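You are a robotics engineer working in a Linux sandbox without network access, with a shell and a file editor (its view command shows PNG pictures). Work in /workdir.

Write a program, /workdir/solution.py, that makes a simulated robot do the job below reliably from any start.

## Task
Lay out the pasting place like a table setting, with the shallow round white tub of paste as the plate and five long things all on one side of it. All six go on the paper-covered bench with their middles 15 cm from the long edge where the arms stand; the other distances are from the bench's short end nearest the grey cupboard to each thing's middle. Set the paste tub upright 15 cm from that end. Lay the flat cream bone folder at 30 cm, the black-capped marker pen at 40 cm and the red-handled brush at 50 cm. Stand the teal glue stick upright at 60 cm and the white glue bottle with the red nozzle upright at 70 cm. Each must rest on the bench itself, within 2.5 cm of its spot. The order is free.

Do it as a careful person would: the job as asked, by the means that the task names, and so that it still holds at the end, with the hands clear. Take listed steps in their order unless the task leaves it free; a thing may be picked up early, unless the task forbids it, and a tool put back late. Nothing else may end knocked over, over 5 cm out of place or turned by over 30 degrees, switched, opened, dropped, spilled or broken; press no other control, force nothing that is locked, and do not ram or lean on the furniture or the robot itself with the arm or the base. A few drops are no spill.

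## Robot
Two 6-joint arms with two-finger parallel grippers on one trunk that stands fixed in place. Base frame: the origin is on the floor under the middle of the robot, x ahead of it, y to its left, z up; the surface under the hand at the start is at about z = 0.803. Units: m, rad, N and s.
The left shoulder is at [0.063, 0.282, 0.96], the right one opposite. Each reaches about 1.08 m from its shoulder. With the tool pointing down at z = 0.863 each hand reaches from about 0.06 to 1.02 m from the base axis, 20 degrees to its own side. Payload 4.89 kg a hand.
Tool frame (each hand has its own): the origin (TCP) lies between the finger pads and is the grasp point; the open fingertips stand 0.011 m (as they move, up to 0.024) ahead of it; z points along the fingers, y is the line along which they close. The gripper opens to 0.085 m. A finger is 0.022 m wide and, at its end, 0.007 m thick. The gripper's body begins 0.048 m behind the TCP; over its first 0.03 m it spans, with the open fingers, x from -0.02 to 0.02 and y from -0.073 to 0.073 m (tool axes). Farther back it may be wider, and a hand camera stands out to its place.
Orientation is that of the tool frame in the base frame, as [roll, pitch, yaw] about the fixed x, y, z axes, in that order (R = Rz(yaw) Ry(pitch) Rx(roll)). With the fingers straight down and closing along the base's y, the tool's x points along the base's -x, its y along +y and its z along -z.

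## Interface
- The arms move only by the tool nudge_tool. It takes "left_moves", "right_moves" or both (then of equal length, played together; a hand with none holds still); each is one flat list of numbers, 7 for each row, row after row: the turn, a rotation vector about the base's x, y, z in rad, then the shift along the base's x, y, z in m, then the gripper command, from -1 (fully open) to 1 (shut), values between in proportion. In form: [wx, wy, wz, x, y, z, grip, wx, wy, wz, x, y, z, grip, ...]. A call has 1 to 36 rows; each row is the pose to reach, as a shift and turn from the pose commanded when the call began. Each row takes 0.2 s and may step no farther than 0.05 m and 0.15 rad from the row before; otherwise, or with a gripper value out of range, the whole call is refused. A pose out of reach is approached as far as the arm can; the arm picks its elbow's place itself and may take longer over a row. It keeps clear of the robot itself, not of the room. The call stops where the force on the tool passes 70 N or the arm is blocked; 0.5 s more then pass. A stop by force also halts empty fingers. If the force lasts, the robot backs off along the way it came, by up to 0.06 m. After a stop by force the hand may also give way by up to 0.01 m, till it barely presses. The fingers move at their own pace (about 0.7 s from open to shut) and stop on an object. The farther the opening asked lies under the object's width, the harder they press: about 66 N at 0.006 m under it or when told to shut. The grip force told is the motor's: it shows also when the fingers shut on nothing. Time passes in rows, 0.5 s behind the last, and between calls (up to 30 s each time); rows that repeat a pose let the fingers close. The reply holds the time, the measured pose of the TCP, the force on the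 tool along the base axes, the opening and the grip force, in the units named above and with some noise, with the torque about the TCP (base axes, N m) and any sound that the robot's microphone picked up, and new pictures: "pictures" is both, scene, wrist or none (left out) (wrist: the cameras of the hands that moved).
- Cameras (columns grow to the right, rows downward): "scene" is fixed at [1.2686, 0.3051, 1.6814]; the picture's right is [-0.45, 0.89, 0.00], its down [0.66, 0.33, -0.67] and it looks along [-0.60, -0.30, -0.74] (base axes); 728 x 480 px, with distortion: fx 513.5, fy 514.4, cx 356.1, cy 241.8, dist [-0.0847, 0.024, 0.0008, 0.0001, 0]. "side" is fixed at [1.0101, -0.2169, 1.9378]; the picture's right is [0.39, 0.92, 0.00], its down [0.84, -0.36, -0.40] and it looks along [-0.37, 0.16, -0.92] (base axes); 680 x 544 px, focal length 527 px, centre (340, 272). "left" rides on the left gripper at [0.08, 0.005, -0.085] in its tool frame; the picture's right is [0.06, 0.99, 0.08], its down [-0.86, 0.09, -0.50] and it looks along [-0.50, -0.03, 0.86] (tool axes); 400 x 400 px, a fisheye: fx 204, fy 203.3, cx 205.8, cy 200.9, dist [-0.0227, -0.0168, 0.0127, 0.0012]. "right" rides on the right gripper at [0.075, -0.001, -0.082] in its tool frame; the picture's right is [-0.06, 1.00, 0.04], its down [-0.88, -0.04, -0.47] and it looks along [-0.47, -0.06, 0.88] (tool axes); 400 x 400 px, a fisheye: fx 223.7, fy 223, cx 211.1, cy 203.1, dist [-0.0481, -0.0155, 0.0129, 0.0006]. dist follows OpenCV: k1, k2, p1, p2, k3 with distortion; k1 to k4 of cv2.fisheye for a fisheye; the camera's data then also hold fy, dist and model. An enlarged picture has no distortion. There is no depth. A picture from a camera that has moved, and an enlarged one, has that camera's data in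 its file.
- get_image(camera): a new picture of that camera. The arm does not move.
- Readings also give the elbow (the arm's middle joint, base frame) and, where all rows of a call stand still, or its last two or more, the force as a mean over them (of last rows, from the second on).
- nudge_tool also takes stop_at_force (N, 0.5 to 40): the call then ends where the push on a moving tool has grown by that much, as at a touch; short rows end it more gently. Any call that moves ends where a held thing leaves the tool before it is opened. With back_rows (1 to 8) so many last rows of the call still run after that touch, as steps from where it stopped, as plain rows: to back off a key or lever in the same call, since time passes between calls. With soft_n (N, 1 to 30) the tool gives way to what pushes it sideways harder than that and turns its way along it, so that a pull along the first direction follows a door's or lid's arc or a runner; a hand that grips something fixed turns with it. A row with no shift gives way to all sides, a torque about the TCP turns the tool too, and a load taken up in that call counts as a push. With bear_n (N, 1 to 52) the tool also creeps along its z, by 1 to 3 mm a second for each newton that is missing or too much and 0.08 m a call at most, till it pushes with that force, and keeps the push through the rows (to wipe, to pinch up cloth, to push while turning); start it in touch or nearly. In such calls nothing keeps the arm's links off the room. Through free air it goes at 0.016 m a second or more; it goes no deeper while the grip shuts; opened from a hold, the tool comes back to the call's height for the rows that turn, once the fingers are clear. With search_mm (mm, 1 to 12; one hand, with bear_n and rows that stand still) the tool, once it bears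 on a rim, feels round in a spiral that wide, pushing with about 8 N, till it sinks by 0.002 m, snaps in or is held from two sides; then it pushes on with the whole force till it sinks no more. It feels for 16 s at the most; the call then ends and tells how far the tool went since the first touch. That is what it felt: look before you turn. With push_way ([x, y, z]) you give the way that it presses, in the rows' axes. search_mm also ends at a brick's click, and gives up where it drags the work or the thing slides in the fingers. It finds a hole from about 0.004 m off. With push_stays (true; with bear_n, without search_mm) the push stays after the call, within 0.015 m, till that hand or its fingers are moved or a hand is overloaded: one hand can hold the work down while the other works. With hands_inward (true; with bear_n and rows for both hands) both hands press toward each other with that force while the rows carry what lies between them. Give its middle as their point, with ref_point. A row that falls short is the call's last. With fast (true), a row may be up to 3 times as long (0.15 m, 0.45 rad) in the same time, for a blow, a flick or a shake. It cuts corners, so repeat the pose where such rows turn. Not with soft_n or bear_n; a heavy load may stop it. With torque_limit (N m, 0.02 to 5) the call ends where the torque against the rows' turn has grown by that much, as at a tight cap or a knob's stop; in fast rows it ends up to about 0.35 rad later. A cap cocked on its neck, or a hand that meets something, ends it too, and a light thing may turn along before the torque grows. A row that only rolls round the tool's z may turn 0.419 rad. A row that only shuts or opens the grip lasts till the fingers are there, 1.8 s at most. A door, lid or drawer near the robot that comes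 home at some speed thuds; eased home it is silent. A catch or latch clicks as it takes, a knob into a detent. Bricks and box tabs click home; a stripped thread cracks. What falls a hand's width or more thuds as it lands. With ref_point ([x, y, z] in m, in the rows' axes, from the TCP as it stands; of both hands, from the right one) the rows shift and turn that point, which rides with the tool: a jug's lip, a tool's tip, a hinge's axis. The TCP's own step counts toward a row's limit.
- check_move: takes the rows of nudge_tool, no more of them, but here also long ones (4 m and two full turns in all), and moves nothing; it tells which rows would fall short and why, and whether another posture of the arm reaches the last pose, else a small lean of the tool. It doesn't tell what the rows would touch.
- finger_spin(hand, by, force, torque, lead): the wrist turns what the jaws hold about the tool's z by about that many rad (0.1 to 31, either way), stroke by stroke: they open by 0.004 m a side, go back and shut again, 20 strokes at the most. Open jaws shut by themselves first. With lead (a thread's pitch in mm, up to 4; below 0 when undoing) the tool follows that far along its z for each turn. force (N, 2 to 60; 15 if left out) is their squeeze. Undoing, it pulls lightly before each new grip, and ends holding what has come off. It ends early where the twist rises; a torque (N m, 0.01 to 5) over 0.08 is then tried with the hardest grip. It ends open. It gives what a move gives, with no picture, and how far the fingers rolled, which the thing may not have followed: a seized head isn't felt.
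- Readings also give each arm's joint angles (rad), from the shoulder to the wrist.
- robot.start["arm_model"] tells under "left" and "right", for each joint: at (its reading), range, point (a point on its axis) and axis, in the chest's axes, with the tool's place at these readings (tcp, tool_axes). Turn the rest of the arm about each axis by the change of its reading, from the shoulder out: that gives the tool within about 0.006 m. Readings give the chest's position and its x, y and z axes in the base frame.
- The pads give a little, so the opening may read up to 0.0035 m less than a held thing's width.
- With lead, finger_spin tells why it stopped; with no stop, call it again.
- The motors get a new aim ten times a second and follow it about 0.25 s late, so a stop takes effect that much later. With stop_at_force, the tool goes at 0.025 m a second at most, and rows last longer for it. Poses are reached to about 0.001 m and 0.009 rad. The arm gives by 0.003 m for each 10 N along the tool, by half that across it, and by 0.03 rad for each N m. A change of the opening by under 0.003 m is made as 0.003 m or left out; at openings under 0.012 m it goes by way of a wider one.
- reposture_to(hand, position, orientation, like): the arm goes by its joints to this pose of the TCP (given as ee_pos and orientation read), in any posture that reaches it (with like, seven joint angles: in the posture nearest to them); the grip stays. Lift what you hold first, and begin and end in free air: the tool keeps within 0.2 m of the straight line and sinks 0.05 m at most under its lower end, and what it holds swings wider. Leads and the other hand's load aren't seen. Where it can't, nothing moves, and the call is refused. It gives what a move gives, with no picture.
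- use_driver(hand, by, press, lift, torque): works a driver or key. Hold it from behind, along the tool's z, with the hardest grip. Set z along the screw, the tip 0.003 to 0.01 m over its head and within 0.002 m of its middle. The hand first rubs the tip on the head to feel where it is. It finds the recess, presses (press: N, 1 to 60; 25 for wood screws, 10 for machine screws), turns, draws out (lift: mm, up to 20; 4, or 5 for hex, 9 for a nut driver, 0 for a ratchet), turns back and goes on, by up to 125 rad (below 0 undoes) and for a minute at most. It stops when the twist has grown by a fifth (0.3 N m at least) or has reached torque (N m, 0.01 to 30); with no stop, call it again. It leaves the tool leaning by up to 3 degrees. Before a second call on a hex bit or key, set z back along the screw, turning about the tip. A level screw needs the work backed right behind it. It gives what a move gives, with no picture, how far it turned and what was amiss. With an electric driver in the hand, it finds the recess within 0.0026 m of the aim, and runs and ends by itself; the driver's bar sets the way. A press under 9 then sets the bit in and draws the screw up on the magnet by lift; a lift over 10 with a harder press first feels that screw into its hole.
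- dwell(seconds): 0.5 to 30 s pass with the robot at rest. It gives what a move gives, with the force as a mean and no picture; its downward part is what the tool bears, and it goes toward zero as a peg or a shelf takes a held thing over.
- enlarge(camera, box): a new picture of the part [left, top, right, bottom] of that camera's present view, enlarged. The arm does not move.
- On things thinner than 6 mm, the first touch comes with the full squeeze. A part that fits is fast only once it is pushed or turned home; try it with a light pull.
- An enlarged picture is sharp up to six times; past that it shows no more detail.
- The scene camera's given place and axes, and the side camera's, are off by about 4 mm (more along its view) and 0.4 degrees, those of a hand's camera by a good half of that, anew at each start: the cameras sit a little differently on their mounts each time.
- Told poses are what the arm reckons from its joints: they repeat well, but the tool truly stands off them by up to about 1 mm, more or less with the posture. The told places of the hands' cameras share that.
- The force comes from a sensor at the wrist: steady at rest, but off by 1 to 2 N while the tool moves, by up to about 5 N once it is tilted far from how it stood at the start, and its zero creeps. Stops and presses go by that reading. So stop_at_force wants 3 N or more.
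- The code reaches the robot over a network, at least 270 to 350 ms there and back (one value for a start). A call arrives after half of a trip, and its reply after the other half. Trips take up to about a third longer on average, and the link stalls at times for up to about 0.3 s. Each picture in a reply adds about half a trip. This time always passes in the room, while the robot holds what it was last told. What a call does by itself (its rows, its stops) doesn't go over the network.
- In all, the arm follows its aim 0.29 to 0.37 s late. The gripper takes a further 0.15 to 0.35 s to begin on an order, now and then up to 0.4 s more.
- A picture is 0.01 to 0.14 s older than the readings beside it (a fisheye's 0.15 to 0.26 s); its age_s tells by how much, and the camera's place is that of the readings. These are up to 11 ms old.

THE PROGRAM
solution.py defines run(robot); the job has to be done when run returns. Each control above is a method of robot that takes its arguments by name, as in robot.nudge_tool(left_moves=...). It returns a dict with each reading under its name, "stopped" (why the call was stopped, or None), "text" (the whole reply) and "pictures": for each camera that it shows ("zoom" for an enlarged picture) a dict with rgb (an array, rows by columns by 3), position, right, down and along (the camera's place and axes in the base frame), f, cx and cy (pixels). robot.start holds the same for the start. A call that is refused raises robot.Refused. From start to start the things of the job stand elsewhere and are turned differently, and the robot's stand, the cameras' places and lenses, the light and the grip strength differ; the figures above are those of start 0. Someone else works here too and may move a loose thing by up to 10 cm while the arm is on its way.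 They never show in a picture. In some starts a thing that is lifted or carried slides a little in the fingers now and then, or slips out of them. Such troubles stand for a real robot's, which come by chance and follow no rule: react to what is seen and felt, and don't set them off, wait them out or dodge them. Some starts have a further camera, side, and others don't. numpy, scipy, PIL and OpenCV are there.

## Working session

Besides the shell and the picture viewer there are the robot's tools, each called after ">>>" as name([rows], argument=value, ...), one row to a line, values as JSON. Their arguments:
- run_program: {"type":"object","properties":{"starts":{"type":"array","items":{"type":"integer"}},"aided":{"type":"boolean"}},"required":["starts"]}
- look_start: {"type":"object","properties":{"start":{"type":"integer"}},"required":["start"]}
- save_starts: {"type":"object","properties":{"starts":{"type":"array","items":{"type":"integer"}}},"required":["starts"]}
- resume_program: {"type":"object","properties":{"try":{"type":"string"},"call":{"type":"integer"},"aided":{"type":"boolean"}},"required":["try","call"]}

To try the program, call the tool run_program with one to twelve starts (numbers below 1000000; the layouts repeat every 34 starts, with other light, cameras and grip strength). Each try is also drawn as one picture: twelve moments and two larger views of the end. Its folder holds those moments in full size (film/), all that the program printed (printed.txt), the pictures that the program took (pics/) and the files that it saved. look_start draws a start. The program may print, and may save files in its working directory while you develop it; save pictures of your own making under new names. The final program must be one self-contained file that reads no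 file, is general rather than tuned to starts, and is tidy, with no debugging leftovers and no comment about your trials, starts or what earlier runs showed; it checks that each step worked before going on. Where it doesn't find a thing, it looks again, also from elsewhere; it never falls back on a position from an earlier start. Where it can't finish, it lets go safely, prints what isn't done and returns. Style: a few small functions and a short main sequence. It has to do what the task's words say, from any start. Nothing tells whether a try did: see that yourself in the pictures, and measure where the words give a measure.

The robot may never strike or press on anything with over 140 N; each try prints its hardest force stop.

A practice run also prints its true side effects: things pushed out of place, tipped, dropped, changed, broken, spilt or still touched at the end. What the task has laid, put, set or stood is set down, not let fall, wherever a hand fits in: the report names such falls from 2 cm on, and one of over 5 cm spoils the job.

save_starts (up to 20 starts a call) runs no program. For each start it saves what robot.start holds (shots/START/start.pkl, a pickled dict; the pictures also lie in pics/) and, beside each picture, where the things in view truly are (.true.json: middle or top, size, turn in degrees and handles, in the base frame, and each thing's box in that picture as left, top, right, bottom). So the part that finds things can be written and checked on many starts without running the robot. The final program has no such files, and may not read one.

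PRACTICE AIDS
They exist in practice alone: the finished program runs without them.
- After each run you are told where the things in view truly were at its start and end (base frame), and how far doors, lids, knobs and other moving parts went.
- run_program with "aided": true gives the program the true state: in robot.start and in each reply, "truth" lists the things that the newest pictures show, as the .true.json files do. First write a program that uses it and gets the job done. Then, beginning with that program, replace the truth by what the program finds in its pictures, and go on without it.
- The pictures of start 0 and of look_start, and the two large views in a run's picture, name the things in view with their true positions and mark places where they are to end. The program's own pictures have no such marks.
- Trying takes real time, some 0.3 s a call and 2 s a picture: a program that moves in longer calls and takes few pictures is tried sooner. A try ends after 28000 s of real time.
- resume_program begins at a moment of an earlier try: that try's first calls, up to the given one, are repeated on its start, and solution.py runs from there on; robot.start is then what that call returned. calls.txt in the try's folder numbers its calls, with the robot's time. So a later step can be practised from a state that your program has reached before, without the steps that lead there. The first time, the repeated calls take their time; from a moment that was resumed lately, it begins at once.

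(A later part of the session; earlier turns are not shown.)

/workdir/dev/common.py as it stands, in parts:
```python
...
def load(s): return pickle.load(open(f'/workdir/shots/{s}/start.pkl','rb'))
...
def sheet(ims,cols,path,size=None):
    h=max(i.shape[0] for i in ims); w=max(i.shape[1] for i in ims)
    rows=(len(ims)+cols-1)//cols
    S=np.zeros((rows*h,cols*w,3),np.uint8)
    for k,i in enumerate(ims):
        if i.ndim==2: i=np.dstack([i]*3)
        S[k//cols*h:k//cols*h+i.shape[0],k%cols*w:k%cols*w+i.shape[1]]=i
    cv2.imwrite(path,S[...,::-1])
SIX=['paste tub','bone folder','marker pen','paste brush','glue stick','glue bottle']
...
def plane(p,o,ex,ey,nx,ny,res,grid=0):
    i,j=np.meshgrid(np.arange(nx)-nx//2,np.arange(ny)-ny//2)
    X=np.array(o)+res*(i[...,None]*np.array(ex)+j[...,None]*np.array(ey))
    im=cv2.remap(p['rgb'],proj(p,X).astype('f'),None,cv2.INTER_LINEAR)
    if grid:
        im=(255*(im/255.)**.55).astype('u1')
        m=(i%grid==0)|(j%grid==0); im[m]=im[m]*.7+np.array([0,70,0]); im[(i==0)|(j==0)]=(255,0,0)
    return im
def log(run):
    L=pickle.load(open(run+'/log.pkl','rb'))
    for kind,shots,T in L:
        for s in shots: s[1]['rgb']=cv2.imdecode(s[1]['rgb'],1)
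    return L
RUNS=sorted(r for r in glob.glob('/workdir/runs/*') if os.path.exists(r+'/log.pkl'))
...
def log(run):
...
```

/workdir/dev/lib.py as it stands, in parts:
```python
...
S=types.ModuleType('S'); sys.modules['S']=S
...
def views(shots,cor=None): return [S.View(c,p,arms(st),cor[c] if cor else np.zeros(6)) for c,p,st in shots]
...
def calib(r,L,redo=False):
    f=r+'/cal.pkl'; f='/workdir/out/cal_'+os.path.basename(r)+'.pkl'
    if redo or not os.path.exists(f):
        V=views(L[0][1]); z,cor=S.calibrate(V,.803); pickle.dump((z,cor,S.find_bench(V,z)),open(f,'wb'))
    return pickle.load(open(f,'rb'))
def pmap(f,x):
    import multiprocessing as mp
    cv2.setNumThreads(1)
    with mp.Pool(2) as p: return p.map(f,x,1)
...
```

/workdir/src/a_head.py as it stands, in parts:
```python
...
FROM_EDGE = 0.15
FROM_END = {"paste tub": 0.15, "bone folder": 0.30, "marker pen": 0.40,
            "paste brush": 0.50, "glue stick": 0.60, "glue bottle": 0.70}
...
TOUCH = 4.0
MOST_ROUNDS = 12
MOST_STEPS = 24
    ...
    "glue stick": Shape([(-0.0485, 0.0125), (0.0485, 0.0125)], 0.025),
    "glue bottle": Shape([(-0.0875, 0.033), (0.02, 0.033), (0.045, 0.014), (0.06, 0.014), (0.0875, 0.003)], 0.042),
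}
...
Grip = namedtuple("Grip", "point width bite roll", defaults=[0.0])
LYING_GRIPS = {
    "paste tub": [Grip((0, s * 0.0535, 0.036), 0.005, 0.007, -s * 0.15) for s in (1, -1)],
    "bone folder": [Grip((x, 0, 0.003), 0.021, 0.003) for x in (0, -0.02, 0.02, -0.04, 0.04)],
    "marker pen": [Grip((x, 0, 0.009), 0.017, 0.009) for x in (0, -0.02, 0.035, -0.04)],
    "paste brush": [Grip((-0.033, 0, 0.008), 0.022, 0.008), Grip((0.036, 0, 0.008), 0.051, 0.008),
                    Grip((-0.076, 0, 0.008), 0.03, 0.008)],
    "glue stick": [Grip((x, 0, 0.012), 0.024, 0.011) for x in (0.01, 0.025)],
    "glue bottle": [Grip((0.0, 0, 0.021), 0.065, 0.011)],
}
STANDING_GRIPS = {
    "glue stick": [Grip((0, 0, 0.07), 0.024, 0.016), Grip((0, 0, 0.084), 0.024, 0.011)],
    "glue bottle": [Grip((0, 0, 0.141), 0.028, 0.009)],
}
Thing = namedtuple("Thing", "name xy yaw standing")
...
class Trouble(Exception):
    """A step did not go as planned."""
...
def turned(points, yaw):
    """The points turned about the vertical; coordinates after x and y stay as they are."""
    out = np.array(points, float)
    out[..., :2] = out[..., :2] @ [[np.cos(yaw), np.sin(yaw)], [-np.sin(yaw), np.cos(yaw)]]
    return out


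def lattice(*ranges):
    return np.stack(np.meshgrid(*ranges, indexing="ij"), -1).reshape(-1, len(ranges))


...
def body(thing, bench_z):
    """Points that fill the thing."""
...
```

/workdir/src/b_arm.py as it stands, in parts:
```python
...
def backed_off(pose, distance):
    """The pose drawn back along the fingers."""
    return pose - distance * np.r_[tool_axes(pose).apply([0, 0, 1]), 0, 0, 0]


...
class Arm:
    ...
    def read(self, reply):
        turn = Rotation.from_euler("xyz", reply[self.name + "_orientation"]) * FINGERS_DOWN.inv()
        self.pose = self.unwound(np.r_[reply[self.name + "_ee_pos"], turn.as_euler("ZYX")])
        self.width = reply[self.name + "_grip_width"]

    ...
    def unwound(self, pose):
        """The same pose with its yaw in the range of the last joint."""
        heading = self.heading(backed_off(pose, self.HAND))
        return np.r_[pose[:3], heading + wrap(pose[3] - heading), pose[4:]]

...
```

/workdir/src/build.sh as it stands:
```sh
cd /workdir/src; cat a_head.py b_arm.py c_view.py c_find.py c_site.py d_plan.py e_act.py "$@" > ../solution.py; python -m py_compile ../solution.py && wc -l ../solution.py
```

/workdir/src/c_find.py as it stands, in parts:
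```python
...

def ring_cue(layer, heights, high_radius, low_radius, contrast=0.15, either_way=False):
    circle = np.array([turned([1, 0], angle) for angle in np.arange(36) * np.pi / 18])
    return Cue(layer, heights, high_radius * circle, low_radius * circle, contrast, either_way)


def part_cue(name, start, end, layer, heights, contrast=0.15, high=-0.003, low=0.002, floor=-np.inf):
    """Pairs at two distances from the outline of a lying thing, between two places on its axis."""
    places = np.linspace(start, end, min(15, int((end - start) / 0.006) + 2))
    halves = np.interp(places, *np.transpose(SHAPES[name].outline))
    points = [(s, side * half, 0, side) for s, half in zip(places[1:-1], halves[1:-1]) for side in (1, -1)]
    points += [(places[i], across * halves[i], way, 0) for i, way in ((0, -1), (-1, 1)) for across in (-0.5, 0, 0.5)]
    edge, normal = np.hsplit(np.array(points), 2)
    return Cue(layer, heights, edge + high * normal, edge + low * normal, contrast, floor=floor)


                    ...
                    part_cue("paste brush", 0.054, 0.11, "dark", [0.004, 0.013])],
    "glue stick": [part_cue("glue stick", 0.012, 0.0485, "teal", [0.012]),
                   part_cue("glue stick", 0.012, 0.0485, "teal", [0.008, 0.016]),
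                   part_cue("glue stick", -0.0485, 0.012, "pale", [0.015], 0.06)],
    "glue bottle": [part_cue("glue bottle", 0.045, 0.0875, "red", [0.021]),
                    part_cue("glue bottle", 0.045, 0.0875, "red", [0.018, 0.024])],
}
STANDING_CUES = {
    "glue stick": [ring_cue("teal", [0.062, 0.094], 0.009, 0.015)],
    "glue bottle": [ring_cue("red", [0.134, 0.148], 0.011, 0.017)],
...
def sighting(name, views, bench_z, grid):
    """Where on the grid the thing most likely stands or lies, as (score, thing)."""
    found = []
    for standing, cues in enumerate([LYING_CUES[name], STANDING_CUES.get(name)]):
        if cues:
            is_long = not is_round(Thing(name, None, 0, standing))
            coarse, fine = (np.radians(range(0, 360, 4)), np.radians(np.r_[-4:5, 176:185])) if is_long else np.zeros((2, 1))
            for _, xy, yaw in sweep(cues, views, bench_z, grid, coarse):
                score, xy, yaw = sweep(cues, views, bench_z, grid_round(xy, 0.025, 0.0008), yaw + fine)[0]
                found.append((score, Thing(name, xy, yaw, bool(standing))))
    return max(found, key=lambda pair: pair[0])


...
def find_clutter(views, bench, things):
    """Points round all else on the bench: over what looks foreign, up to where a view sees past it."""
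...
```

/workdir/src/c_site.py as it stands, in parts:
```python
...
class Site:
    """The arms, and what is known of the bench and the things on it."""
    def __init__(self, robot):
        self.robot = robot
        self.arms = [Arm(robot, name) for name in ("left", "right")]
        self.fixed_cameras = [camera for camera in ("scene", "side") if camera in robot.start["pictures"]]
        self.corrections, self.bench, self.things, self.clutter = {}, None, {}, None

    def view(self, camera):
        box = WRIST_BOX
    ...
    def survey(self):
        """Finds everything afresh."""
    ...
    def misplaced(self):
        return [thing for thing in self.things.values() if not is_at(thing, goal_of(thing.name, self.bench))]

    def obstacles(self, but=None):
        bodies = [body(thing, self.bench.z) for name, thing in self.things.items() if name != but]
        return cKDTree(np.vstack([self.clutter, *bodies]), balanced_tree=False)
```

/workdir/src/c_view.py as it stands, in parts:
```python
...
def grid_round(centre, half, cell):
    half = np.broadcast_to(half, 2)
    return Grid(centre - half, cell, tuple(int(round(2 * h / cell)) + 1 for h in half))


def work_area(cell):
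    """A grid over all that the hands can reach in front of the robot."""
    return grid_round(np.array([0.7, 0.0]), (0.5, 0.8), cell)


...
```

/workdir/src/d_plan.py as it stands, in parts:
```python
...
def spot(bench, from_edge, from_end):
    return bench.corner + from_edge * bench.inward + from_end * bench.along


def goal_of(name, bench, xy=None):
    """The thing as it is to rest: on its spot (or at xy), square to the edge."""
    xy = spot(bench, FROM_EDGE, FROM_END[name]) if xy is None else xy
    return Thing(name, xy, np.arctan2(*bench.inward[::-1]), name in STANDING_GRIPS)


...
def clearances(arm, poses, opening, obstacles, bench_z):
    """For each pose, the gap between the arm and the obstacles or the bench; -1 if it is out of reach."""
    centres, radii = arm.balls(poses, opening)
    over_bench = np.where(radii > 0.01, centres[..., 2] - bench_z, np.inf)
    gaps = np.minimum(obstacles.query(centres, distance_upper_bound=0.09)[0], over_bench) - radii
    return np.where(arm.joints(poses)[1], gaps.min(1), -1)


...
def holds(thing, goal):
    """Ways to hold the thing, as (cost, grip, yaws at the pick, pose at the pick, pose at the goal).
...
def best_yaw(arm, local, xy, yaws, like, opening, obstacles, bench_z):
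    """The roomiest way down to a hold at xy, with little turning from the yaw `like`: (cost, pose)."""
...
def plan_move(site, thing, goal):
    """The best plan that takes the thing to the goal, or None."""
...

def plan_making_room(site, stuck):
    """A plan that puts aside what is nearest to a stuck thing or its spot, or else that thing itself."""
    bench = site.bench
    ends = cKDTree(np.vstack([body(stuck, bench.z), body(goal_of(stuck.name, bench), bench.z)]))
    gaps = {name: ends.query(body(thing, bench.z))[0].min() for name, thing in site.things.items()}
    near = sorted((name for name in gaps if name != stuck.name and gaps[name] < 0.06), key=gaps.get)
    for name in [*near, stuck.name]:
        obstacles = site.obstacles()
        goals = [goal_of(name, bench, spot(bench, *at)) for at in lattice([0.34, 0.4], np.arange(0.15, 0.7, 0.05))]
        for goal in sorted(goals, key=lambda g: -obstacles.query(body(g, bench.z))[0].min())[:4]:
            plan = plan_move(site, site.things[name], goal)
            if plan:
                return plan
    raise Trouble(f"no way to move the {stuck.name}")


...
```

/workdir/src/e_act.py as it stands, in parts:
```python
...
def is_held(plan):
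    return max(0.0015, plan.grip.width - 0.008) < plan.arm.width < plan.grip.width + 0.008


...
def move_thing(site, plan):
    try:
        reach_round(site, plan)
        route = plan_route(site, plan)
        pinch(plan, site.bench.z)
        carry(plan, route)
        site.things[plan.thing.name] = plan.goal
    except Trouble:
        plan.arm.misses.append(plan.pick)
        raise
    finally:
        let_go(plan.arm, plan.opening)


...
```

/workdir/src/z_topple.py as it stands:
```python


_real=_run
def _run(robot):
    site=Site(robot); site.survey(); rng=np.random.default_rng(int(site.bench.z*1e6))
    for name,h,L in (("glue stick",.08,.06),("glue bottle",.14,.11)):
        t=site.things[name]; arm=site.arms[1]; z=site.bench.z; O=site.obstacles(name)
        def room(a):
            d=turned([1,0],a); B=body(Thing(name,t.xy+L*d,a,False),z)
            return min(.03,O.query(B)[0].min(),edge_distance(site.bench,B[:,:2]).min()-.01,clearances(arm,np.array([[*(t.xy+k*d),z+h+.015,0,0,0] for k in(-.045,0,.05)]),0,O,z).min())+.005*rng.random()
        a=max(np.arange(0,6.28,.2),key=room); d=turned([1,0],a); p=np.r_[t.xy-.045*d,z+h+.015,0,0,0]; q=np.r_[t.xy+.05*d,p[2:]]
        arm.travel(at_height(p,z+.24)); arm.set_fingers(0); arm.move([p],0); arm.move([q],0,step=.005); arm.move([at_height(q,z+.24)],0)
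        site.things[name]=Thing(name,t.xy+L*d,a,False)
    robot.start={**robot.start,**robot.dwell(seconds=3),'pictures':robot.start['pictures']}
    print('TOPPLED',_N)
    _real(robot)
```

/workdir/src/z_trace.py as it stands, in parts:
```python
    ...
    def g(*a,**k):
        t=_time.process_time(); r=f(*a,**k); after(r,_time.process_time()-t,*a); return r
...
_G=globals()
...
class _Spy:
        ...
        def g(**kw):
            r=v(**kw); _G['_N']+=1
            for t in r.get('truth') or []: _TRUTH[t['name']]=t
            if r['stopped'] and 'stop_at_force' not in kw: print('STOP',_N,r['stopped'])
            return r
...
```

```bash
cd /workdir/dev; export OPENBLAS_NUM_THREADS=1; cat > t_top.py <<'E'
from lib import *
ims=[]
def last(r,k=-1):
    f='/workdir/out/last_'+os.path.basename(r)+'.pkl'
    if not os.path.exists(f):
        L=log(r); z,cor,b=calib(r,L); V=views(L[k][1],cor); th={n:S.sighting(n,V,z,S.work_area(.0025))[1] for n in SIX}
        pickle.dump((b,th,S.find_clutter(V,b,th.values())),open(f,'wb'))
    s=S.Site(Rb); s.bench,s.things,s.clutter=pickle.load(open(f,'rb')); return s
if __name__=='__main__':
  for r in RUNS:
    if '010_' not in r: continue
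    s=last(r); z=s.bench.z
    for n in SIX[4:]:
        t=s.things[n]
        if t.standing: continue
        O=s.obstacles(n); g=S.goal_of(n,s.bench); print(r[-7:],n,t.xy,round(t.yaw,2))
        for c,grip,yaws,a,b in S.holds(t,g):
            if grip is not S.LYING_GRIPS[n][0]: continue
            row=[]
            for arm in s.arms:
                p=arm.unwound(S.turned(a,yaws[0])+[*t.xy,z,yaws[0],0,0]); op=min(.085,grip.width+.016)
                row+=[S.clearances(arm,np.linspace(p,S.backed_off(p,.1),7),op,O,z).min(),S.best_yaw(arm,b,g.xy,np.arange(24)*np.pi/12,0,op,O,z)[0]]
            print('   ',round(a[4],2),np.array(row))
    L=log(r); T=L[-1][2]; c=np.array(T['glue bottle']['centre'])
    for cam,p,_ in L[-1][1]:
        if cam in('scene','side'): ims.append(plane(p,c,[0,1,0],[1,0,0],340,340,.0012))
  sheet(ims,4,'../out/a.png')
E
python t_top.py
```

```text
start11 glue stick [ 0.558 -0.068] 3.47
    0.6 [ 0.037  0.055 -1.     0.039]
    0.8 [ 0.031  0.055 -1.     0.039]
    0.95 [ 0.022  0.055 -1.     0.039]
    -0.6 [0.037 0.157 0.037 0.194]
    -0.8 [0.013 0.158 0.013 0.09 ]
    -0.95 [-0.008  0.106 -0.008  0.038]
start11 glue bottle [ 0.59  -0.346] 5.59
    0.6 [-1.     0.066  0.045  0.024]
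    0.8 [-1.     0.066  0.038  0.024]
    0.95 [-1.     0.066  0.022  0.023]
    -0.6 [-1.     0.222  0.038  0.127]
    -0.8 [-1.     0.17  -1.     0.023]
    -0.95 [-1.     0.17  -1.     0.023]
start12 glue stick [ 0.696 -0.165] 0.26
    0.6 [-1.     0.068 -1.     0.031]
    0.8 [-1.     0.068 -1.     0.03 ]
    0.95 [-1.     0.068 -1.     0.03 ]
    -0.6 [-1.     0.17  -1.     0.029]
    -0.8 [-1.    0.17 -1.    0.03]
    -0.95 [-1.     0.119 -1.     0.03 ]
start12 glue bottle [ 0.687 -0.396] 0.17
    0.6 [-1.     0.078 -0.017  0.064]
    0.8 [-1.     0.078 -1.     0.012]
    0.95 [-1.     0.078 -1.     0.012]
    -0.6 [-1.     0.235 -1.     0.011]
    -0.8 [-1.     0.182 -1.     0.012]
    -0.95 [-1.     0.182 -1.     0.012]
start13 glue stick [ 0.834 -0.043] 0.07
    0.6 [-1.     0.052 -1.     0.046]
    0.8 [-1.     0.052 -1.     0.046]
    0.95 [-1.     0.052 -1.     0.046]
    -0.6 [-1.     0.155 -1.     0.097]
    -0.8 [-1.     0.103 -1.     0.045]
    -0.95 [-1.     0.052 -1.     0.045]
start13 glue bottle [ 0.713 -0.293] 0.75
    0.6 [-1.     0.064 -0.019  0.03 ]
    0.8 [-1.     0.064 -1.     0.03 ]
    0.95 [-1.     0.064 -1.     0.03 ]
    -0.6 [-1.     0.168 -0.022  0.134]
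    -0.8 [-1.     0.168 -1.     0.03 ]
    -0.95 [-1.     0.116 -1.     0.03 ]
_start8 glue bottle [ 0.617 -0.385] 0.49
    0.6 [-1.     0.062  0.045  0.029]
    0.8 [-1.     0.062  0.038  0.029]
    0.95 [-1.     0.062  0.022  0.029]
    -0.6 [-1.     0.27   0.038  0.081]
    -0.8 [-1.     0.166  0.013  0.029]
    -0.95 [-1.     0.166 -1.     0.029]
```

View /workdir/out/a.png

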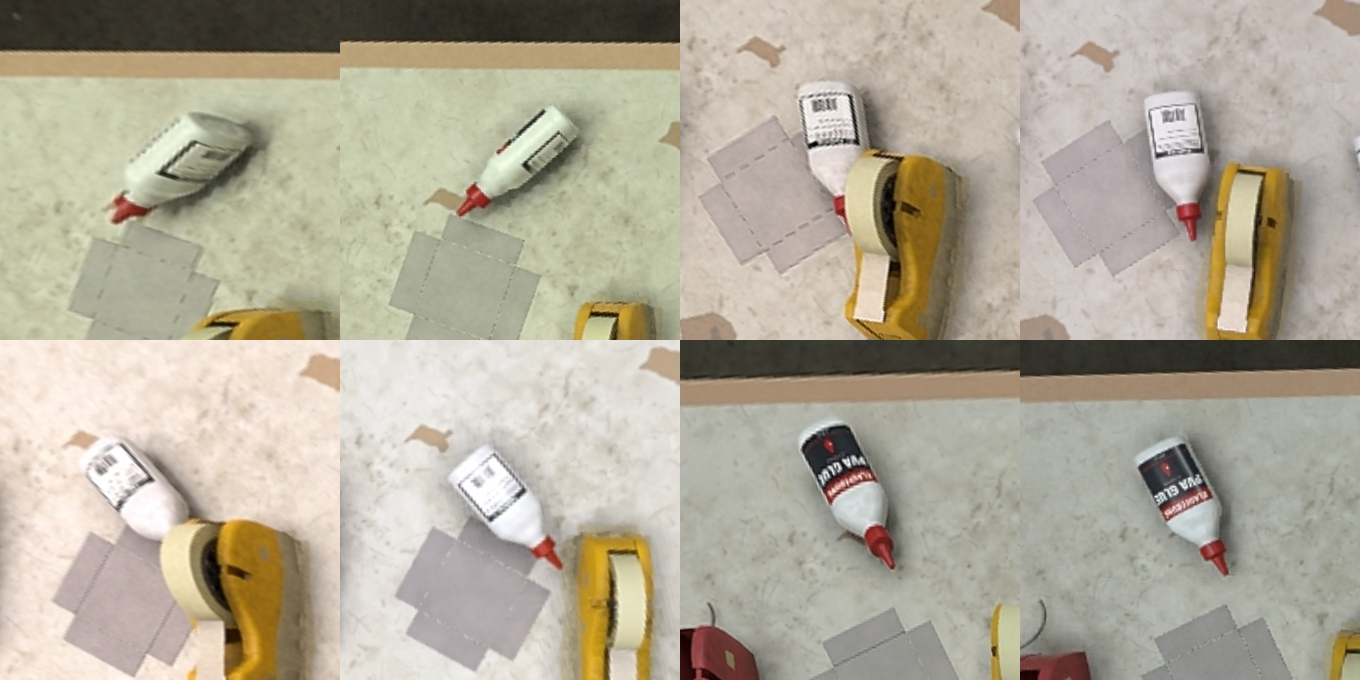

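```bash
cd /workdir/src; export OPENBLAS_NUM_THREADS=1
python - <<'E'
s=open('c_find.py').read()
i,j=s.index('    "glue bottle": [part_cue'),s.index('}\nSTANDING_CUES')
s=s[:i]+'''    "glue bottle": [part_cue("glue bottle", 0.045, 0.0875, "red", [0.025]),
                    part_cue("glue bottle", -0.0875, 0.03, "pale", [0.025], 0.08, high=-0.017, low=0.004, either_way=True)],
'''+s[j:]
s=s.replace("contrast=0.15, either_way=False):","contrast=0.15, **options):").replace("low_radius * circle, contrast, either_way)","low_radius * circle, contrast, **options)")
s=s.replace("low=0.002, floor=-np.inf):","low=0.002, **options):").replace("contrast, floor=floor)","contrast, **options)")
open('c_find.py','w').write(s)
s=open('a_head.py').read()
s=s.replace("(0.06, 0.014), (0.0875, 0.003)], 0.042)","(0.058, 0.014),\n                          (0.061, 0.008), (0.0875, 0.003)], 0.054)").replace("Grip((0.0, 0, 0.021), 0.065, 0.011)]","Grip((x, 0, 0.027), 0.065, 0.012) for x in (-0.005, -0.035)]")
open('a_head.py','w').write(s)
E
cd ../dev; grep -h Look ../runs/010_start{8,11,12}/trace.txt | cut -c1-150; cat > t_ly.py <<'E'
from lib import *
def f(r):
    L=log(r); z,cor,b=calib(r,L); out=[]
    for k,(kind,shots,T) in enumerate(L):
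        for n in SIX[4:]:
            if kind==n or kind=='survey' and k in(0,1,len(L)-1):
                V=[v for v in views(shots,cor) if v.camera!='side']; t=T[n]; F=S.sightings(n,V,z,S.grid_round(np.array(t['centre'][:2]),.12,.0025))
                up=max(s for s,q in F if q.standing); s,q=[x for x in F if not x[1].standing][0]
                out.append(f"{r[-7:]} {k} {kind[:6]:6} {n[5:]:6} tilt {t['tilt']} up {up:.2f} lying {s:.2f}"+(f" err {np.linalg.norm(q.xy-t['centre'][:2])*1000:.0f} yaw {(np.degrees(q.yaw)-t['yaw']+45)%90-45:.0f}" if t['tilt']>20 else ''))
    return out
for o in sum(pmap(f,[r for r in RUNS if sys.argv[1] in r]),[]): print(o)
E
python t_ly.py 010_
```

```text
Looking again: the bone folder has moved.
Looking again: the marker pen slipped out of the fingers.
Looking again: the marker pen slipped out of the fingers.
Looking again: the paste tub slipped out of the fingers.
  lift 0.080 legs 1 cpu 0.1 Looking again: the fingers did not take the glue bottle.
Looking again: the glue stick is not seen where it should be.
Looking again: something is in the way of the paste tub.
Looking again: no way to move the glue stick.
Looking again: no way to move the glue stick.
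start11 0 survey stick  tilt 0 up 0.81 lying 0.33
start11 0 survey bottle tilt 0 up 0.85 lying 0.50
start11 1 survey stick  tilt 90 up 0.40 lying 0.82 err 3 yaw 0
start11 1 survey bottle tilt 90 up 0.31 lying 0.73 err 5 yaw 6
start11 17 glue b bottle tilt 90 up 0.26 lying 0.73 err 7 yaw 9
start11 18 glue b bottle tilt 90 up 0.05 lying 0.52 err 81 yaw -3
start11 20 glue b bottle tilt 90 up 0.25 lying 0.72 err 7 yaw 9
start11 21 glue s stick  tilt 90 up 0.61 lying 0.77 err 2 yaw 0
start11 23 glue s stick  tilt 90 up 0.27 lying 0.72 err 5 yaw 1
start11 24 glue s stick  tilt 90 up 0.73 lying 0.74 err 2 yaw 0
start11 25 survey stick  tilt 90 up 0.49 lying 0.79 err 1 yaw -1
start11 25 survey bottle tilt 90 up 0.34 lying 0.74 err 4 yaw 6
start12 0 survey stick  tilt 0 up 0.80 lying 0.29
start12 0 survey bottle tilt 0 up 0.85 lying 0.44
start12 1 survey stick  tilt 90 up 0.71 lying 0.83 err 0 yaw 0
start12 1 survey bottle tilt 90 up 0.29 lying 0.78 err 2 yaw 1
start12 17 survey stick  tilt 90 up 0.71 lying 0.83 err 1 yaw 0
start12 17 survey bottle tilt 90 up 0.29 lying 0.78 err 2 yaw 1
start13 0 survey stick  tilt 0 up 0.84 lying 0.38
start13 0 survey bottle tilt 0 up 0.84 lying 0.51
start13 1 survey stick  tilt 90 up 0.30 lying 0.76 err 4 yaw 0
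start13 1 survey bottle tilt 90 up 0.23 lying 0.78 err 1 yaw 0
start13 16 survey stick  tilt 90 up 0.29 lying 0.76 err 5 yaw 0
start13 16 survey bottle tilt 90 up 0.23 lying 0.79 err 1 yaw 0
_start8 0 survey stick  tilt 0 up 0.84 lying 0.40
_start8 0 survey bottle tilt 0 up 0.84 lying 0.44
_start8 1 survey stick  tilt 90 up 0.56 lying 0.83 err 1 yaw -0
_start8 1 survey bottle tilt 90 up 0.27 lying 0.75 err 3 yaw 2
_start8 14 glue s stick  tilt 90 up 0.38 lying 0.76 err 5 yaw 2
_start8 16 glue s stick  tilt 0 up 0.86 lying 0.46
_start8 22 survey stick  tilt 0 up 0.85 lying 0.44
_start8 22 survey bottle tilt 90 up 0.27 lying 0.76 err 2 yaw 2
```

```bash
cd /workdir/runs; grep -B3 -A2 "in the way" 010_start12/trace.txt | cut -c1-150; sed -n '209,226p' 010_start11/calls.txt | cut -c1-100 | tr '\n' ';'; ls 010_start11/film; cd ../dev; python - <<'E'
from lib import *
ims=[]
for run,k in(('010_start11',22),('010_start11',23)):
    L=log('../runs/'+run); kind,shots,T=L[k]; print(kind,{a:T['glue stick'][a] for a in('centre','tilt','yaw')})
    for cam,p,_ in shots:
        ims.append(plane(p,T['glue stick']['centre'],p['right'],p['down'],400,400,.0012) if cam in('scene','side') else cv2.resize(p['rgb'],(400,400)))
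sheet(ims,3,'../out/a.png')
E
```

```text
goto paste tub left cost 1.46 grip (0, 0.0535, 0.036) open 0.023 [ 0.636  0.34   0.86   0.262  0.    -0.15 ] [ 0.569  0.373  0.86   0.166  0.    -0.15
    paste tub | tub 0.72 e2 | folder 0.72 e2 | pen 0.84 e1 | brush 0.81 e2 | stick_LYING 0.80 e3 | bottle_LYING 0.73 e3 cpu 1.0 call 56
PLAN paste tub left cost 0.63 grip (0, 0.0535, 0.036) open 0.023 [ 0.635  0.34   0.86   0.262  0.    -0.15 ] [ 0.569  0.373  0.86   0.166  0.    -0.15
Looking again: something is in the way of the paste tub.
    survey | tub 0.78 e1 | folder 0.76 e1 | pen 0.82 e1 | brush 0.79 e2 | stick_LYING 0.83 e1 | bottle_LYING 0.71 e3 cpu 9.5 call 81
goto paste tub left cost 1.45 grip (0, 0.0535, 0.036) open 0.023 [ 0.659  0.429  0.86   0.262  0.    -0.15 ] [ 0.569  0.373  0.86   0.166  0.    -0.15
209 447.1 s enlarge;210 449.7 s nudge_tool;211 454.6 s nudge_tool;212 454.9 s enlarge;213 455.4 s enlarge;214 456.1 s enlarge;215 460.1 s nudge_tool;216 461.3 s nudge_tool;217 463.2 s nudge_tool;218 466.8 s nudge_tool;219 470.1 s nudge_tool;220 473.9 s nudge_tool;221 475.6 s nudge_tool;222 477.7 s nudge_tool;223 479.7 s nudge_tool;224 480.1 s enlarge;225 480.6 s enlarge;226 481.2 s enlarge;00_0s.png
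01_27s.png
02_57s.png
03_84s.png
04_111s.png
05_150s.png
06_190s.png
07_236s.png
08_300s.png
09_376s.png
10_440s.png
11_529s.png
near glue stick {'centre': [0.688, -0.262, 0.815], 'tilt': 90, 'yaw': 34.0}
glue stick {'centre': [0.559, -0.067, 0.815], 'tilt': 90, 'yaw': 108.0}
```

View /workdir/out/a.png

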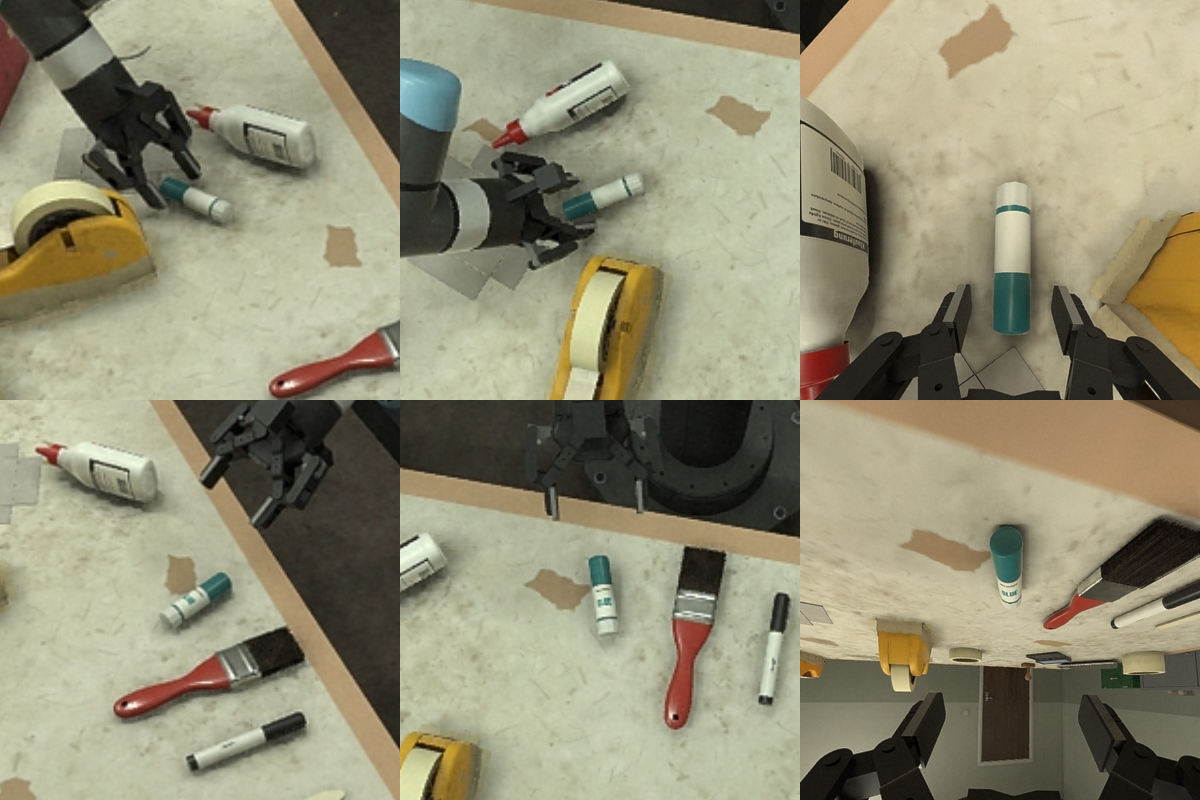

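```bash
cd /workdir/src; export OPENBLAS_NUM_THREADS=1
python - <<'E'
s=open('c_find.py').read()
s=s.replace('''    "glue stick": [part_cue("glue stick", 0.012, 0.0485, "teal", [0.012]),
                   part_cue("glue stick", 0.012, 0.0485, "teal", [0.008, 0.016]),
''','''    "glue stick": [part_cue("glue stick", 0.012, 0.0485, "teal", [0.009, 0.016]),
''')
s=s.replace('''    """Where on the grid the thing most likely stands or lies, as (score, thing)."""''','''    """Where on the grid the thing most likely is, as (score, thing).

    From one side a lying thing can pass for a standing one, so standing has to win clearly."""''')
s=s.replace("key=lambda pair: pair[0])","key=lambda pair: pair[0] - 0.12 * pair[1].standing)")
open('c_find.py','w').write(s)

s=open('e_act.py').read()
s=s.replace("max(0.0015, plan.grip.width - 0.008) <","0.3 * plan.grip.width <")
s=s.replace('''        site.things[plan.thing.name] = plan.goal
''','''        site.things[plan.thing.name] = plan.goal
        site.moved.append(plan.thing.name)
''')
open('e_act.py','w').write(s)

s=open('c_site.py').read()
s=s.replace('''{}, None, {}, None
''','''{}, None, {}, None
        self.moved = []
''')
open('c_site.py','w').write(s)

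s=open('d_plan.py').read()
s=s.replace('''def goal_of(name, bench, xy=None):
    """The thing as it is to rest: on its spot (or at xy), square to the edge."""
    xy = spot(bench, FROM_EDGE, FROM_END[name]) if xy is None else xy
    return Thing(name, xy, np.arctan2(*bench.inward[::-1]), name in STANDING_GRIPS)
''','''def goal_of(name, bench):
    """The thing as it is to rest: on its spot, square to the edge."""
    return Thing(name, spot(bench, FROM_EDGE, FROM_END[name]), np.arctan2(*bench.inward[::-1]), name in STANDING_GRIPS)
''')
i=s.index('def plan_making_room')
s=s[:i]+'''def plans_making_room(site, stuck):
    """Tries at putting aside what is nearest to a stuck thing or its spot, or that thing itself."""
    bench, obstacles = site.bench, site.obstacles()
    ends = cKDTree(np.vstack([body(stuck, bench.z), body(goal_of(stuck.name, bench), bench.z)]))
    gaps = {name: ends.query(body(thing, bench.z))[0].min() for name, thing in site.things.items()}
    gaps[stuck.name] = 0.02
    near = [name for name in gaps if gaps[name] < 0.07]
    for name in sorted(near, key=lambda name: gaps[name] + 0.03 * site.moved.count(name)):
        thing, goal = site.things[name], goal_of(name, bench)
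        for standing in (goal.standing, thing.standing):
            asides = [Thing(name, spot(bench, *at), goal.yaw + np.pi / 2, standing)
                      for at in lattice([0.28, 0.34, 0.4], np.arange(0.15, 0.7, 0.05))]
            for aside in sorted(asides, key=lambda aside: -obstacles.query(body(aside, bench.z))[0].min())[:3]:
                yield plan_move(site, thing, aside)


def next_plan(site):
    """The easiest of the moves still to be made. Low things go before tall ones, and those put aside go last."""
    plans = [plan_move(site, thing, goal_of(thing.name, site.bench)) for thing in site.misplaced()]
    plans = sorted(filter(None, plans),
                   key=lambda plan: plan.cost + 3 * FROM_END[plan.thing.name] + 5 * site.moved.count(plan.thing.name))
    for plan in itertools.chain(plans, *(plans_making_room(site, thing) for thing in site.misplaced())):
        if plan:
            return plan
    raise Trouble("the hands cannot get at what is left")


'''
open('d_plan.py','w').write(s)
s=open('a_head.py').read()
s=s.replace("MOST_ROUNDS = 12","MOST_ROUNDS = 16")
open('a_head.py','w').write(s)

s=open('z_topple.py').read()
s=s.replace('''def _run(robot):
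    site=Site(robot); site.survey(); rng=np.random.default_rng(int(site.bench.z*1e6))
''','''_mis=Site.misplaced
Site.misplaced=lambda self:[t for t in _mis(self) if 'glue' in t.name]
def _run(robot):
    site=Site(robot); site.survey(); rng=np.random.default_rng(int(site.bench.z*1e6)); _G['Site']=lambda robot: site
    for k in range(3): _topple(robot,site,rng)
def _topple(robot,site,rng):
    site.moved.clear()
''').replace("        def room(a):","        if not t.standing: continue\n        def room(a):")
open('z_topple.py','w').write(s)
E
sh build.sh z_trace.py z_topple.py; sed -i 's/^MOST_ROUNDS = 16/MOST_ROUNDS = 5/' ../solution.py
```

```text
937 ../solution.py
```

>>> run_program(starts=[14,17,11,12,13], aided=true)

```text
start 14: the program crashed; ended at 68 s after 26 calls; force stops 0; side effects: glue stick tipped; picture: runs/011_start14/film.png
truly, at the start (base frame, m): paste tub middle [0.657, 0.288, 0.83], turned -151.0 degrees; bare bench strip top [0.482, -0.106, 0.81], turned 86.0 degrees; bone folder middle [0.884, 0.092, 0.813], turned -173.0 degrees; marker pen middle [0.844, -0.093, 0.819], turned 73.0 degrees; paste brush middle [0.796, 0.174, 0.818], turned -173.0 degrees; glue stick middle [0.777, 0.01, 0.858], turned -126.0 degrees; glue bottle middle [0.543, -0.181, 0.897], turned -12.0 degrees; tape roll middle [0.743, -0.266, 0.882], turned to 0.0 degrees (shut 0.0, open 360.0); tape dispenser middle [0.775, -0.27, 0.857], turned -6.0 degrees; tape strip end middle [0.824, -0.275, 0.892], turned -6.0 degrees; tape strip middle [0.854, -0.278, 0.893], turned -6.0 degrees; blank wall middle [0.701, -0.38, 0.811], turned to 0.0 degrees (shut 0.0, open 90.0)
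truly, at the end (base frame, m): paste tub middle [0.657, 0.288, 0.83], turned -151.0 degrees; bare bench strip top [0.482, -0.106, 0.81], turned 86.0 degrees; bone folder middle [0.884, 0.092, 0.813], turned -173.0 degrees; marker pen middle [0.844, -0.093, 0.819], turned 73.0 degrees; paste brush middle [0.796, 0.174, 0.818], turned -173.0 degrees; glue stick middle [0.836, 0.027, 0.822], turned -75.0 degrees; glue bottle middle [0.543, -0.181, 0.897], turned -12.0 degrees; part-used tape roll middle [0.975, -0.15, 0.825], turned 76.0 degrees; tape strip end middle [0.824, -0.275, 0.892], turned -6.0 degrees; tape strip middle [0.854, -0.278, 0.893], turned -6.0 degrees; tape roll middle [0.743, -0.266, 0.882], turned to 0.0 degrees (shut 0.0, open 360.0); ink pad middle [1.07, 0.121, 0.818], turned 63.0 degrees; tape dispenser middle [0.775, -0.27, 0.857], turned -6.0 degrees; greyboard batch card middle [1.229, 0.008, 0.811], turned 93.0 degrees; blank wall middle [0.794, -0.392, 0.811], turned to 0.0 degrees (shut 0.0, open 90.0)
truly, parts that move: tape roll turns from 0 (shut) to 360 (open) degrees: 0 at the start, 0 to 0 on the way, 0 at the end; blank wall turns from 0 (shut) to 90 (open) degrees: 0 at the start, 0 to 0 on the way, 0 at the end; blank wall turns from 0 (shut) to 90 (open) degrees: 0 at the start, 0 to 0 on the way, 0 at the end; blank wall turns from 0 (shut) to 90 (open) degrees: 0 at the start, 0 to 0 on the way, 0 at the end; blank wall turns from 0 (shut) to 90 (open) degrees: 0 at the start, 0 to 0 on the way, 0 at the end; blank wall turns from 0 (shut) to 90 (open) degrees: 0 at the start, 0 to 0 on the way, 0 at the end
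real 84 s ['    survey | tub 0.73 e1 | folder 0.79 e1 | pen 0.80 e2 | brush 0.80 e2 | stick 0.83 e0 | bottle 0.82 e0 cpu 12.8 call 21']
Traceback (most recent call last):
  File "solution.py", line 912, in run
    with contextlib.redirect_stdout(buf): _run(_Spy(robot))
                                          ~~~~^^^^^^^^^^^^^
  File "solution.py", line 923, in _run
    for k in range(3): _topple(robot,site,rng)
                       ~~~~~~~^^^^^^^^^^^^^^^^
  File "solution.py", line 933, in _topple
    arm.travel(at_height(p,z+.24)); arm.set_fingers(0); arm.move([p],0); arm.move([q],0,step=.005); arm.move([at_height(q,z+.24)],0)
                                                                                                    ~~~~~~~~^^^^^^^^^^^^^^^^^^^^^^^^
  File "solution.py", line 219, in move
    raise Trouble(f"the {self.name} hand did not arrive ({reply['stopped'] or 'out of reach'})")
<run_path>.Trouble: the right hand did not arrive (out of reach)

start 17: the program ran to its end; ended at 835 s after 370 calls; force stops 0; side effects: none; picture: runs/011_start17/film.png
truly, at the start (base frame, m): paste tub middle [0.744, 0.434, 0.814], turned 143.0 degrees; bare bench strip top [0.569, -0.094, 0.794], turned 93.0 degrees; bone folder middle [0.85, 0.105, 0.796], turned 175.0 degrees; marker pen middle [0.912, -0.047, 0.803], turned 90.0 degrees; paste brush middle [0.845, 0.174, 0.802], turned -169.0 degrees; glue stick middle [0.781, -0.068, 0.842], turned -94.0 degrees; glue bottle middle [0.592, -0.289, 0.881], turned 24.0 degrees; tape roll middle [0.849, -0.217, 0.866], turned to 0.0 degrees (shut 0.0, open 360.0); tape dispenser middle [0.881, -0.217, 0.841], turned 1.0 degrees; tape strip end middle [0.93, -0.216, 0.876], turned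 1.0 degrees; tape strip middle [0.96, -0.215, 0.876], turned 1.0 degrees; blank wall middle [0.782, -0.405, 0.794], turned to 0.0 degrees (shut 0.0, open 90.0)
truly, at the end (base frame, m): paste tub middle [0.744, 0.434, 0.814], turned 143.0 degrees; bare bench strip top [0.569, -0.094, 0.794], turned 93.0 degrees; bone folder middle [0.85, 0.105, 0.796], turned 175.0 degrees; marker pen middle [0.912, -0.047, 0.803], turned 90.0 degrees; paste brush middle [0.845, 0.174, 0.802], turned -169.0 degrees; glue stick middle [0.592, -0.072, 0.842], turned -27.0 degrees; glue bottle middle [0.605, -0.171, 0.881], turned 106.0 degrees
truly, parts that move: tape roll turns from 0 (shut) to 360 (open) degrees: 0 at the start, 0 to 0 on the way, 0 at the end; blank wall turns from 0 (shut) to 90 (open) degrees: 0 at the start, 0 to 0 on the way, 0 at the end; blank wall turns from 0 (shut) to 90 (open) degrees: 0 at the start, 0 to 0 on the way, 0 at the end; blank wall turns from 0 (shut) to 90 (open) degrees: 0 at the start, 0 to 0 on the way, 0 at the end; blank wall turns from 0 (shut) to 90 (open) degrees: 0 at the start, 0 to 0 on the way, 0 at the end; blank wall turns from 0 (shut) to 90 (open) degrees: 0 at the start, 0 to 0 on the way, 0 at the end
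real 925 s ['All six things are in place.']

start 11: the program ran to its end; ended at 1061 s after 480 calls; force stops 0; side effects: none; picture: runs/011_start11/film.png
truly, at the start (base frame, m): paste tub middle [0.557, 0.434, 0.823], turned -3.0 degrees; bare bench strip top [0.563, -0.077, 0.803], turned 90.0 degrees; bone folder middle [0.723, 0.079, 0.806], turned 164.0 degrees; marker pen middle [0.678, -0.04, 0.812], turned 92.0 degrees; paste brush middle [0.821, 0.222, 0.811], turned -164.0 degrees; glue stick middle [0.654, -0.213, 0.851], turned 34.0 degrees; glue bottle middle [0.512, -0.248, 0.89], turned -54.0 degrees; blank wall middle [0.679, -0.383, 0.803], turned to 0.0 degrees (shut 0.0, open 90.0); tape roll middle [0.835, -0.217, 0.875], turned to 0.0 degrees (shut 0.0, open 360.0); blank wall middle [0.764, -0.343, 0.803], turned to 0.0 degrees (shut 0.0, open 90.0); greyboard blank middle [0.741, -0.405, 0.803], turned 70.0 degrees
truly, at the end (base frame, m): paste tub middle [0.557, 0.434, 0.823], turned -3.0 degrees; bare bench strip top [0.563, -0.077, 0.803], turned 90.0 degrees; bone folder middle [0.723, 0.079, 0.806], turned 164.0 degrees; marker pen middle [0.722, 0.391, 0.812], turned 90.0 degrees; paste brush middle [0.821, 0.222, 0.811], turned -164.0 degrees; glue stick middle [0.588, -0.057, 0.851], turned -95.0 degrees; glue bottle middle [0.594, -0.159, 0.89], turned -100.0 degrees
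truly, parts that move: blank wall turns from 0 (shut) to 90 (open) degrees: 0 at the start, 0 to 0 on the way, 0 at the end; tape roll turns from 0 (shut) to 360 (open) degrees: 0 at the start, 0 to 0 on the way, 0 at the end; blank wall turns from 0 (shut) to 90 (open) degrees: 0 at the start, 0 to 0 on the way, 0 at the end; blank wall turns from 0 (shut) to 90 (open) degrees: 0 at the start, 0 to 0 on the way, 0 at the end; blank wall turns from 0 (shut) to 90 (open) degrees: 0 at the start, 0 to 0 on the way, 0 at the end; kitchen scale tare button slides from 0 (shut) to 2 (open) mm: -0 at the start, -0 to -0 on the way, -0 at the end; blank wall turns from 0 (shut) to 90 (open) degrees: 0 at the start, 0 to 0 on the way, 0 at the end
real 1233 s ['All six things are in place.']

start 12: the program ran to its end; ended at 715 s after 333 calls; force stops 0; side effects: none; picture: runs/011_start12/film.png
truly, at the start (base frame, m): paste tub middle [0.651, 0.286, 0.827], turned -116.0 degrees; bare bench strip top [0.509, -0.148, 0.807], turned 85.0 degrees; bone folder middle [0.759, 0.02, 0.81], turned -175.0 degrees; marker pen middle [0.906, -0.039, 0.816], turned 98.0 degrees; paste brush middle [0.787, 0.128, 0.816], turned -171.0 degrees; glue stick middle [0.637, -0.181, 0.856], turned 79.0 degrees; glue bottle middle [0.586, -0.413, 0.895], turned 101.0 degrees; tape roll middle [0.767, -0.313, 0.879], turned to 0.0 degrees (shut 0.0, open 360.0); blank wall middle [0.685, -0.429, 0.808], turned to 0.0 degrees (shut 0.0, open 90.0); tape dispenser middle [0.799, -0.317, 0.854], turned -7.0 degrees; tape strip end middle [0.848, -0.323, 0.89], turned -7.0 degrees; greyboard blank middle [0.72, -0.485, 0.808], turned 122.0 degrees; tape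 strip middle [0.877, -0.327, 0.89], turned -7.0 degrees; blank wall middle [0.664, -0.52, 0.808], turned to 0.0 degrees (shut 0.0, open 90.0); blank wall middle [0.776, -0.45, 0.808], turned to 0.0 degrees (shut 0.0, open 90.0); blank wall middle [0.755, -0.541, 0.808], turned to 0.0 degrees (shut 0.0, open 90.0)
truly, at the end (base frame, m): paste tub middle [0.651, 0.286, 0.827], turned -116.0 degrees; bare bench strip top [0.509, -0.148, 0.807], turned 85.0 degrees; bone folder middle [0.759, 0.02, 0.81], turned -175.0 degrees; marker pen middle [0.906, -0.039, 0.816], turned 98.0 degrees; paste brush middle [0.787, 0.128, 0.816], turned -171.0 degrees; glue stick middle [0.533, -0.131, 0.856], turned 131.0 degrees; glue bottle middle [0.533, -0.233, 0.895], turned 72.0 degrees
truly, parts that move: tape roll turns from 0 (shut) to 360 (open) degrees: 0 at the start, 0 to 0 on the way, 0 at the end; blank wall turns from 0 (shut) to 90 (open) degrees: 0 at the start, 0 to 0 on the way, 0 at the end; blank wall turns from 0 (shut) to 90 (open) degrees: 0 at the start, 0 to 0 on the way, 0 at the end; blank wall turns from 0 (shut) to 90 (open) degrees: 0 at the start, 0 to 0 on the way, 0 at the end; blank wall turns from 0 (shut) to 90 (open) degrees: 0 at the start, 0 to 0 on the way, 0 at the end; blank wall turns from 0 (shut) to 90 (open) degrees: 0 at the start, 0 to 0 on the way, 0 at the end
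real 835 s ['All six things are in place.']

start 13: the program ran to its end; ended at 1032 s after 472 calls; force stops 0; side effects: none; picture: runs/011_start13/film.png
truly, at the start (base frame, m): paste tub middle [0.554, 0.506, 0.829], turned -125.0 degrees; bare bench strip top [0.536, -0.045, 0.809], turned 92.0 degrees; bone folder middle [0.665, 0.112, 0.812], turned -178.0 degrees; marker pen middle [0.638, 0.016, 0.818], turned 96.0 degrees; paste brush middle [0.775, 0.212, 0.817], turned -178.0 degrees; glue stick middle [0.772, -0.047, 0.857], turned 171.0 degrees; glue bottle middle [0.641, -0.362, 0.896], turned 128.0 degrees; tape roll middle [0.814, -0.173, 0.881], turned to 0.0 degrees (shut 0.0, open 360.0); blank wall middle [0.753, -0.306, 0.81], turned to 0.0 degrees (shut 0.0, open 90.0); tape dispenser middle [0.846, -0.173, 0.856], turned 0.0 degrees; tape strip end middle [0.895, -0.173, 0.891], turned 0.0 degrees
truly, at the end (base frame, m): paste tub middle [0.554, 0.506, 0.829], turned -125.0 degrees; bare bench strip top [0.536, -0.045, 0.809], turned 92.0 degrees; bone folder middle [0.665, 0.112, 0.812], turned -178.0 degrees; marker pen middle [0.734, 0.436, 0.818], turned 92.0 degrees; paste brush middle [0.775, 0.212, 0.817], turned -178.0 degrees; glue stick middle [0.559, -0.023, 0.857], turned 107.0 degrees; glue bottle middle [0.566, -0.117, 0.896], turned 57.0 degrees
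truly, parts that move: tape roll turns from 0 (shut) to 360 (open) degrees: 0 at the start, 0 to 0 on the way, 0 at the end; blank wall turns from 0 (shut) to 90 (open) degrees: 0 at the start, 0 to 0.3 on the way, 0.3 at the end; blank wall turns from 0 (shut) to 90 (open) degrees: 0 at the start, 0 to 0 on the way, 0 at the end; blank wall turns from 0 (shut) to 90 (open) degrees: 0 at the start, 0 to 0.3 on the way, 0.3 at the end; blank wall turns from 0 (shut) to 90 (open) degrees: 0 at the start, 0 to 0.1 on the way, 0.1 at the end; blank wall turns from 0 (shut) to 90 (open) degrees: 0 at the start, 0 to 0 on the way, 0 at the end
real 1195 s ['All six things are in place.']
```

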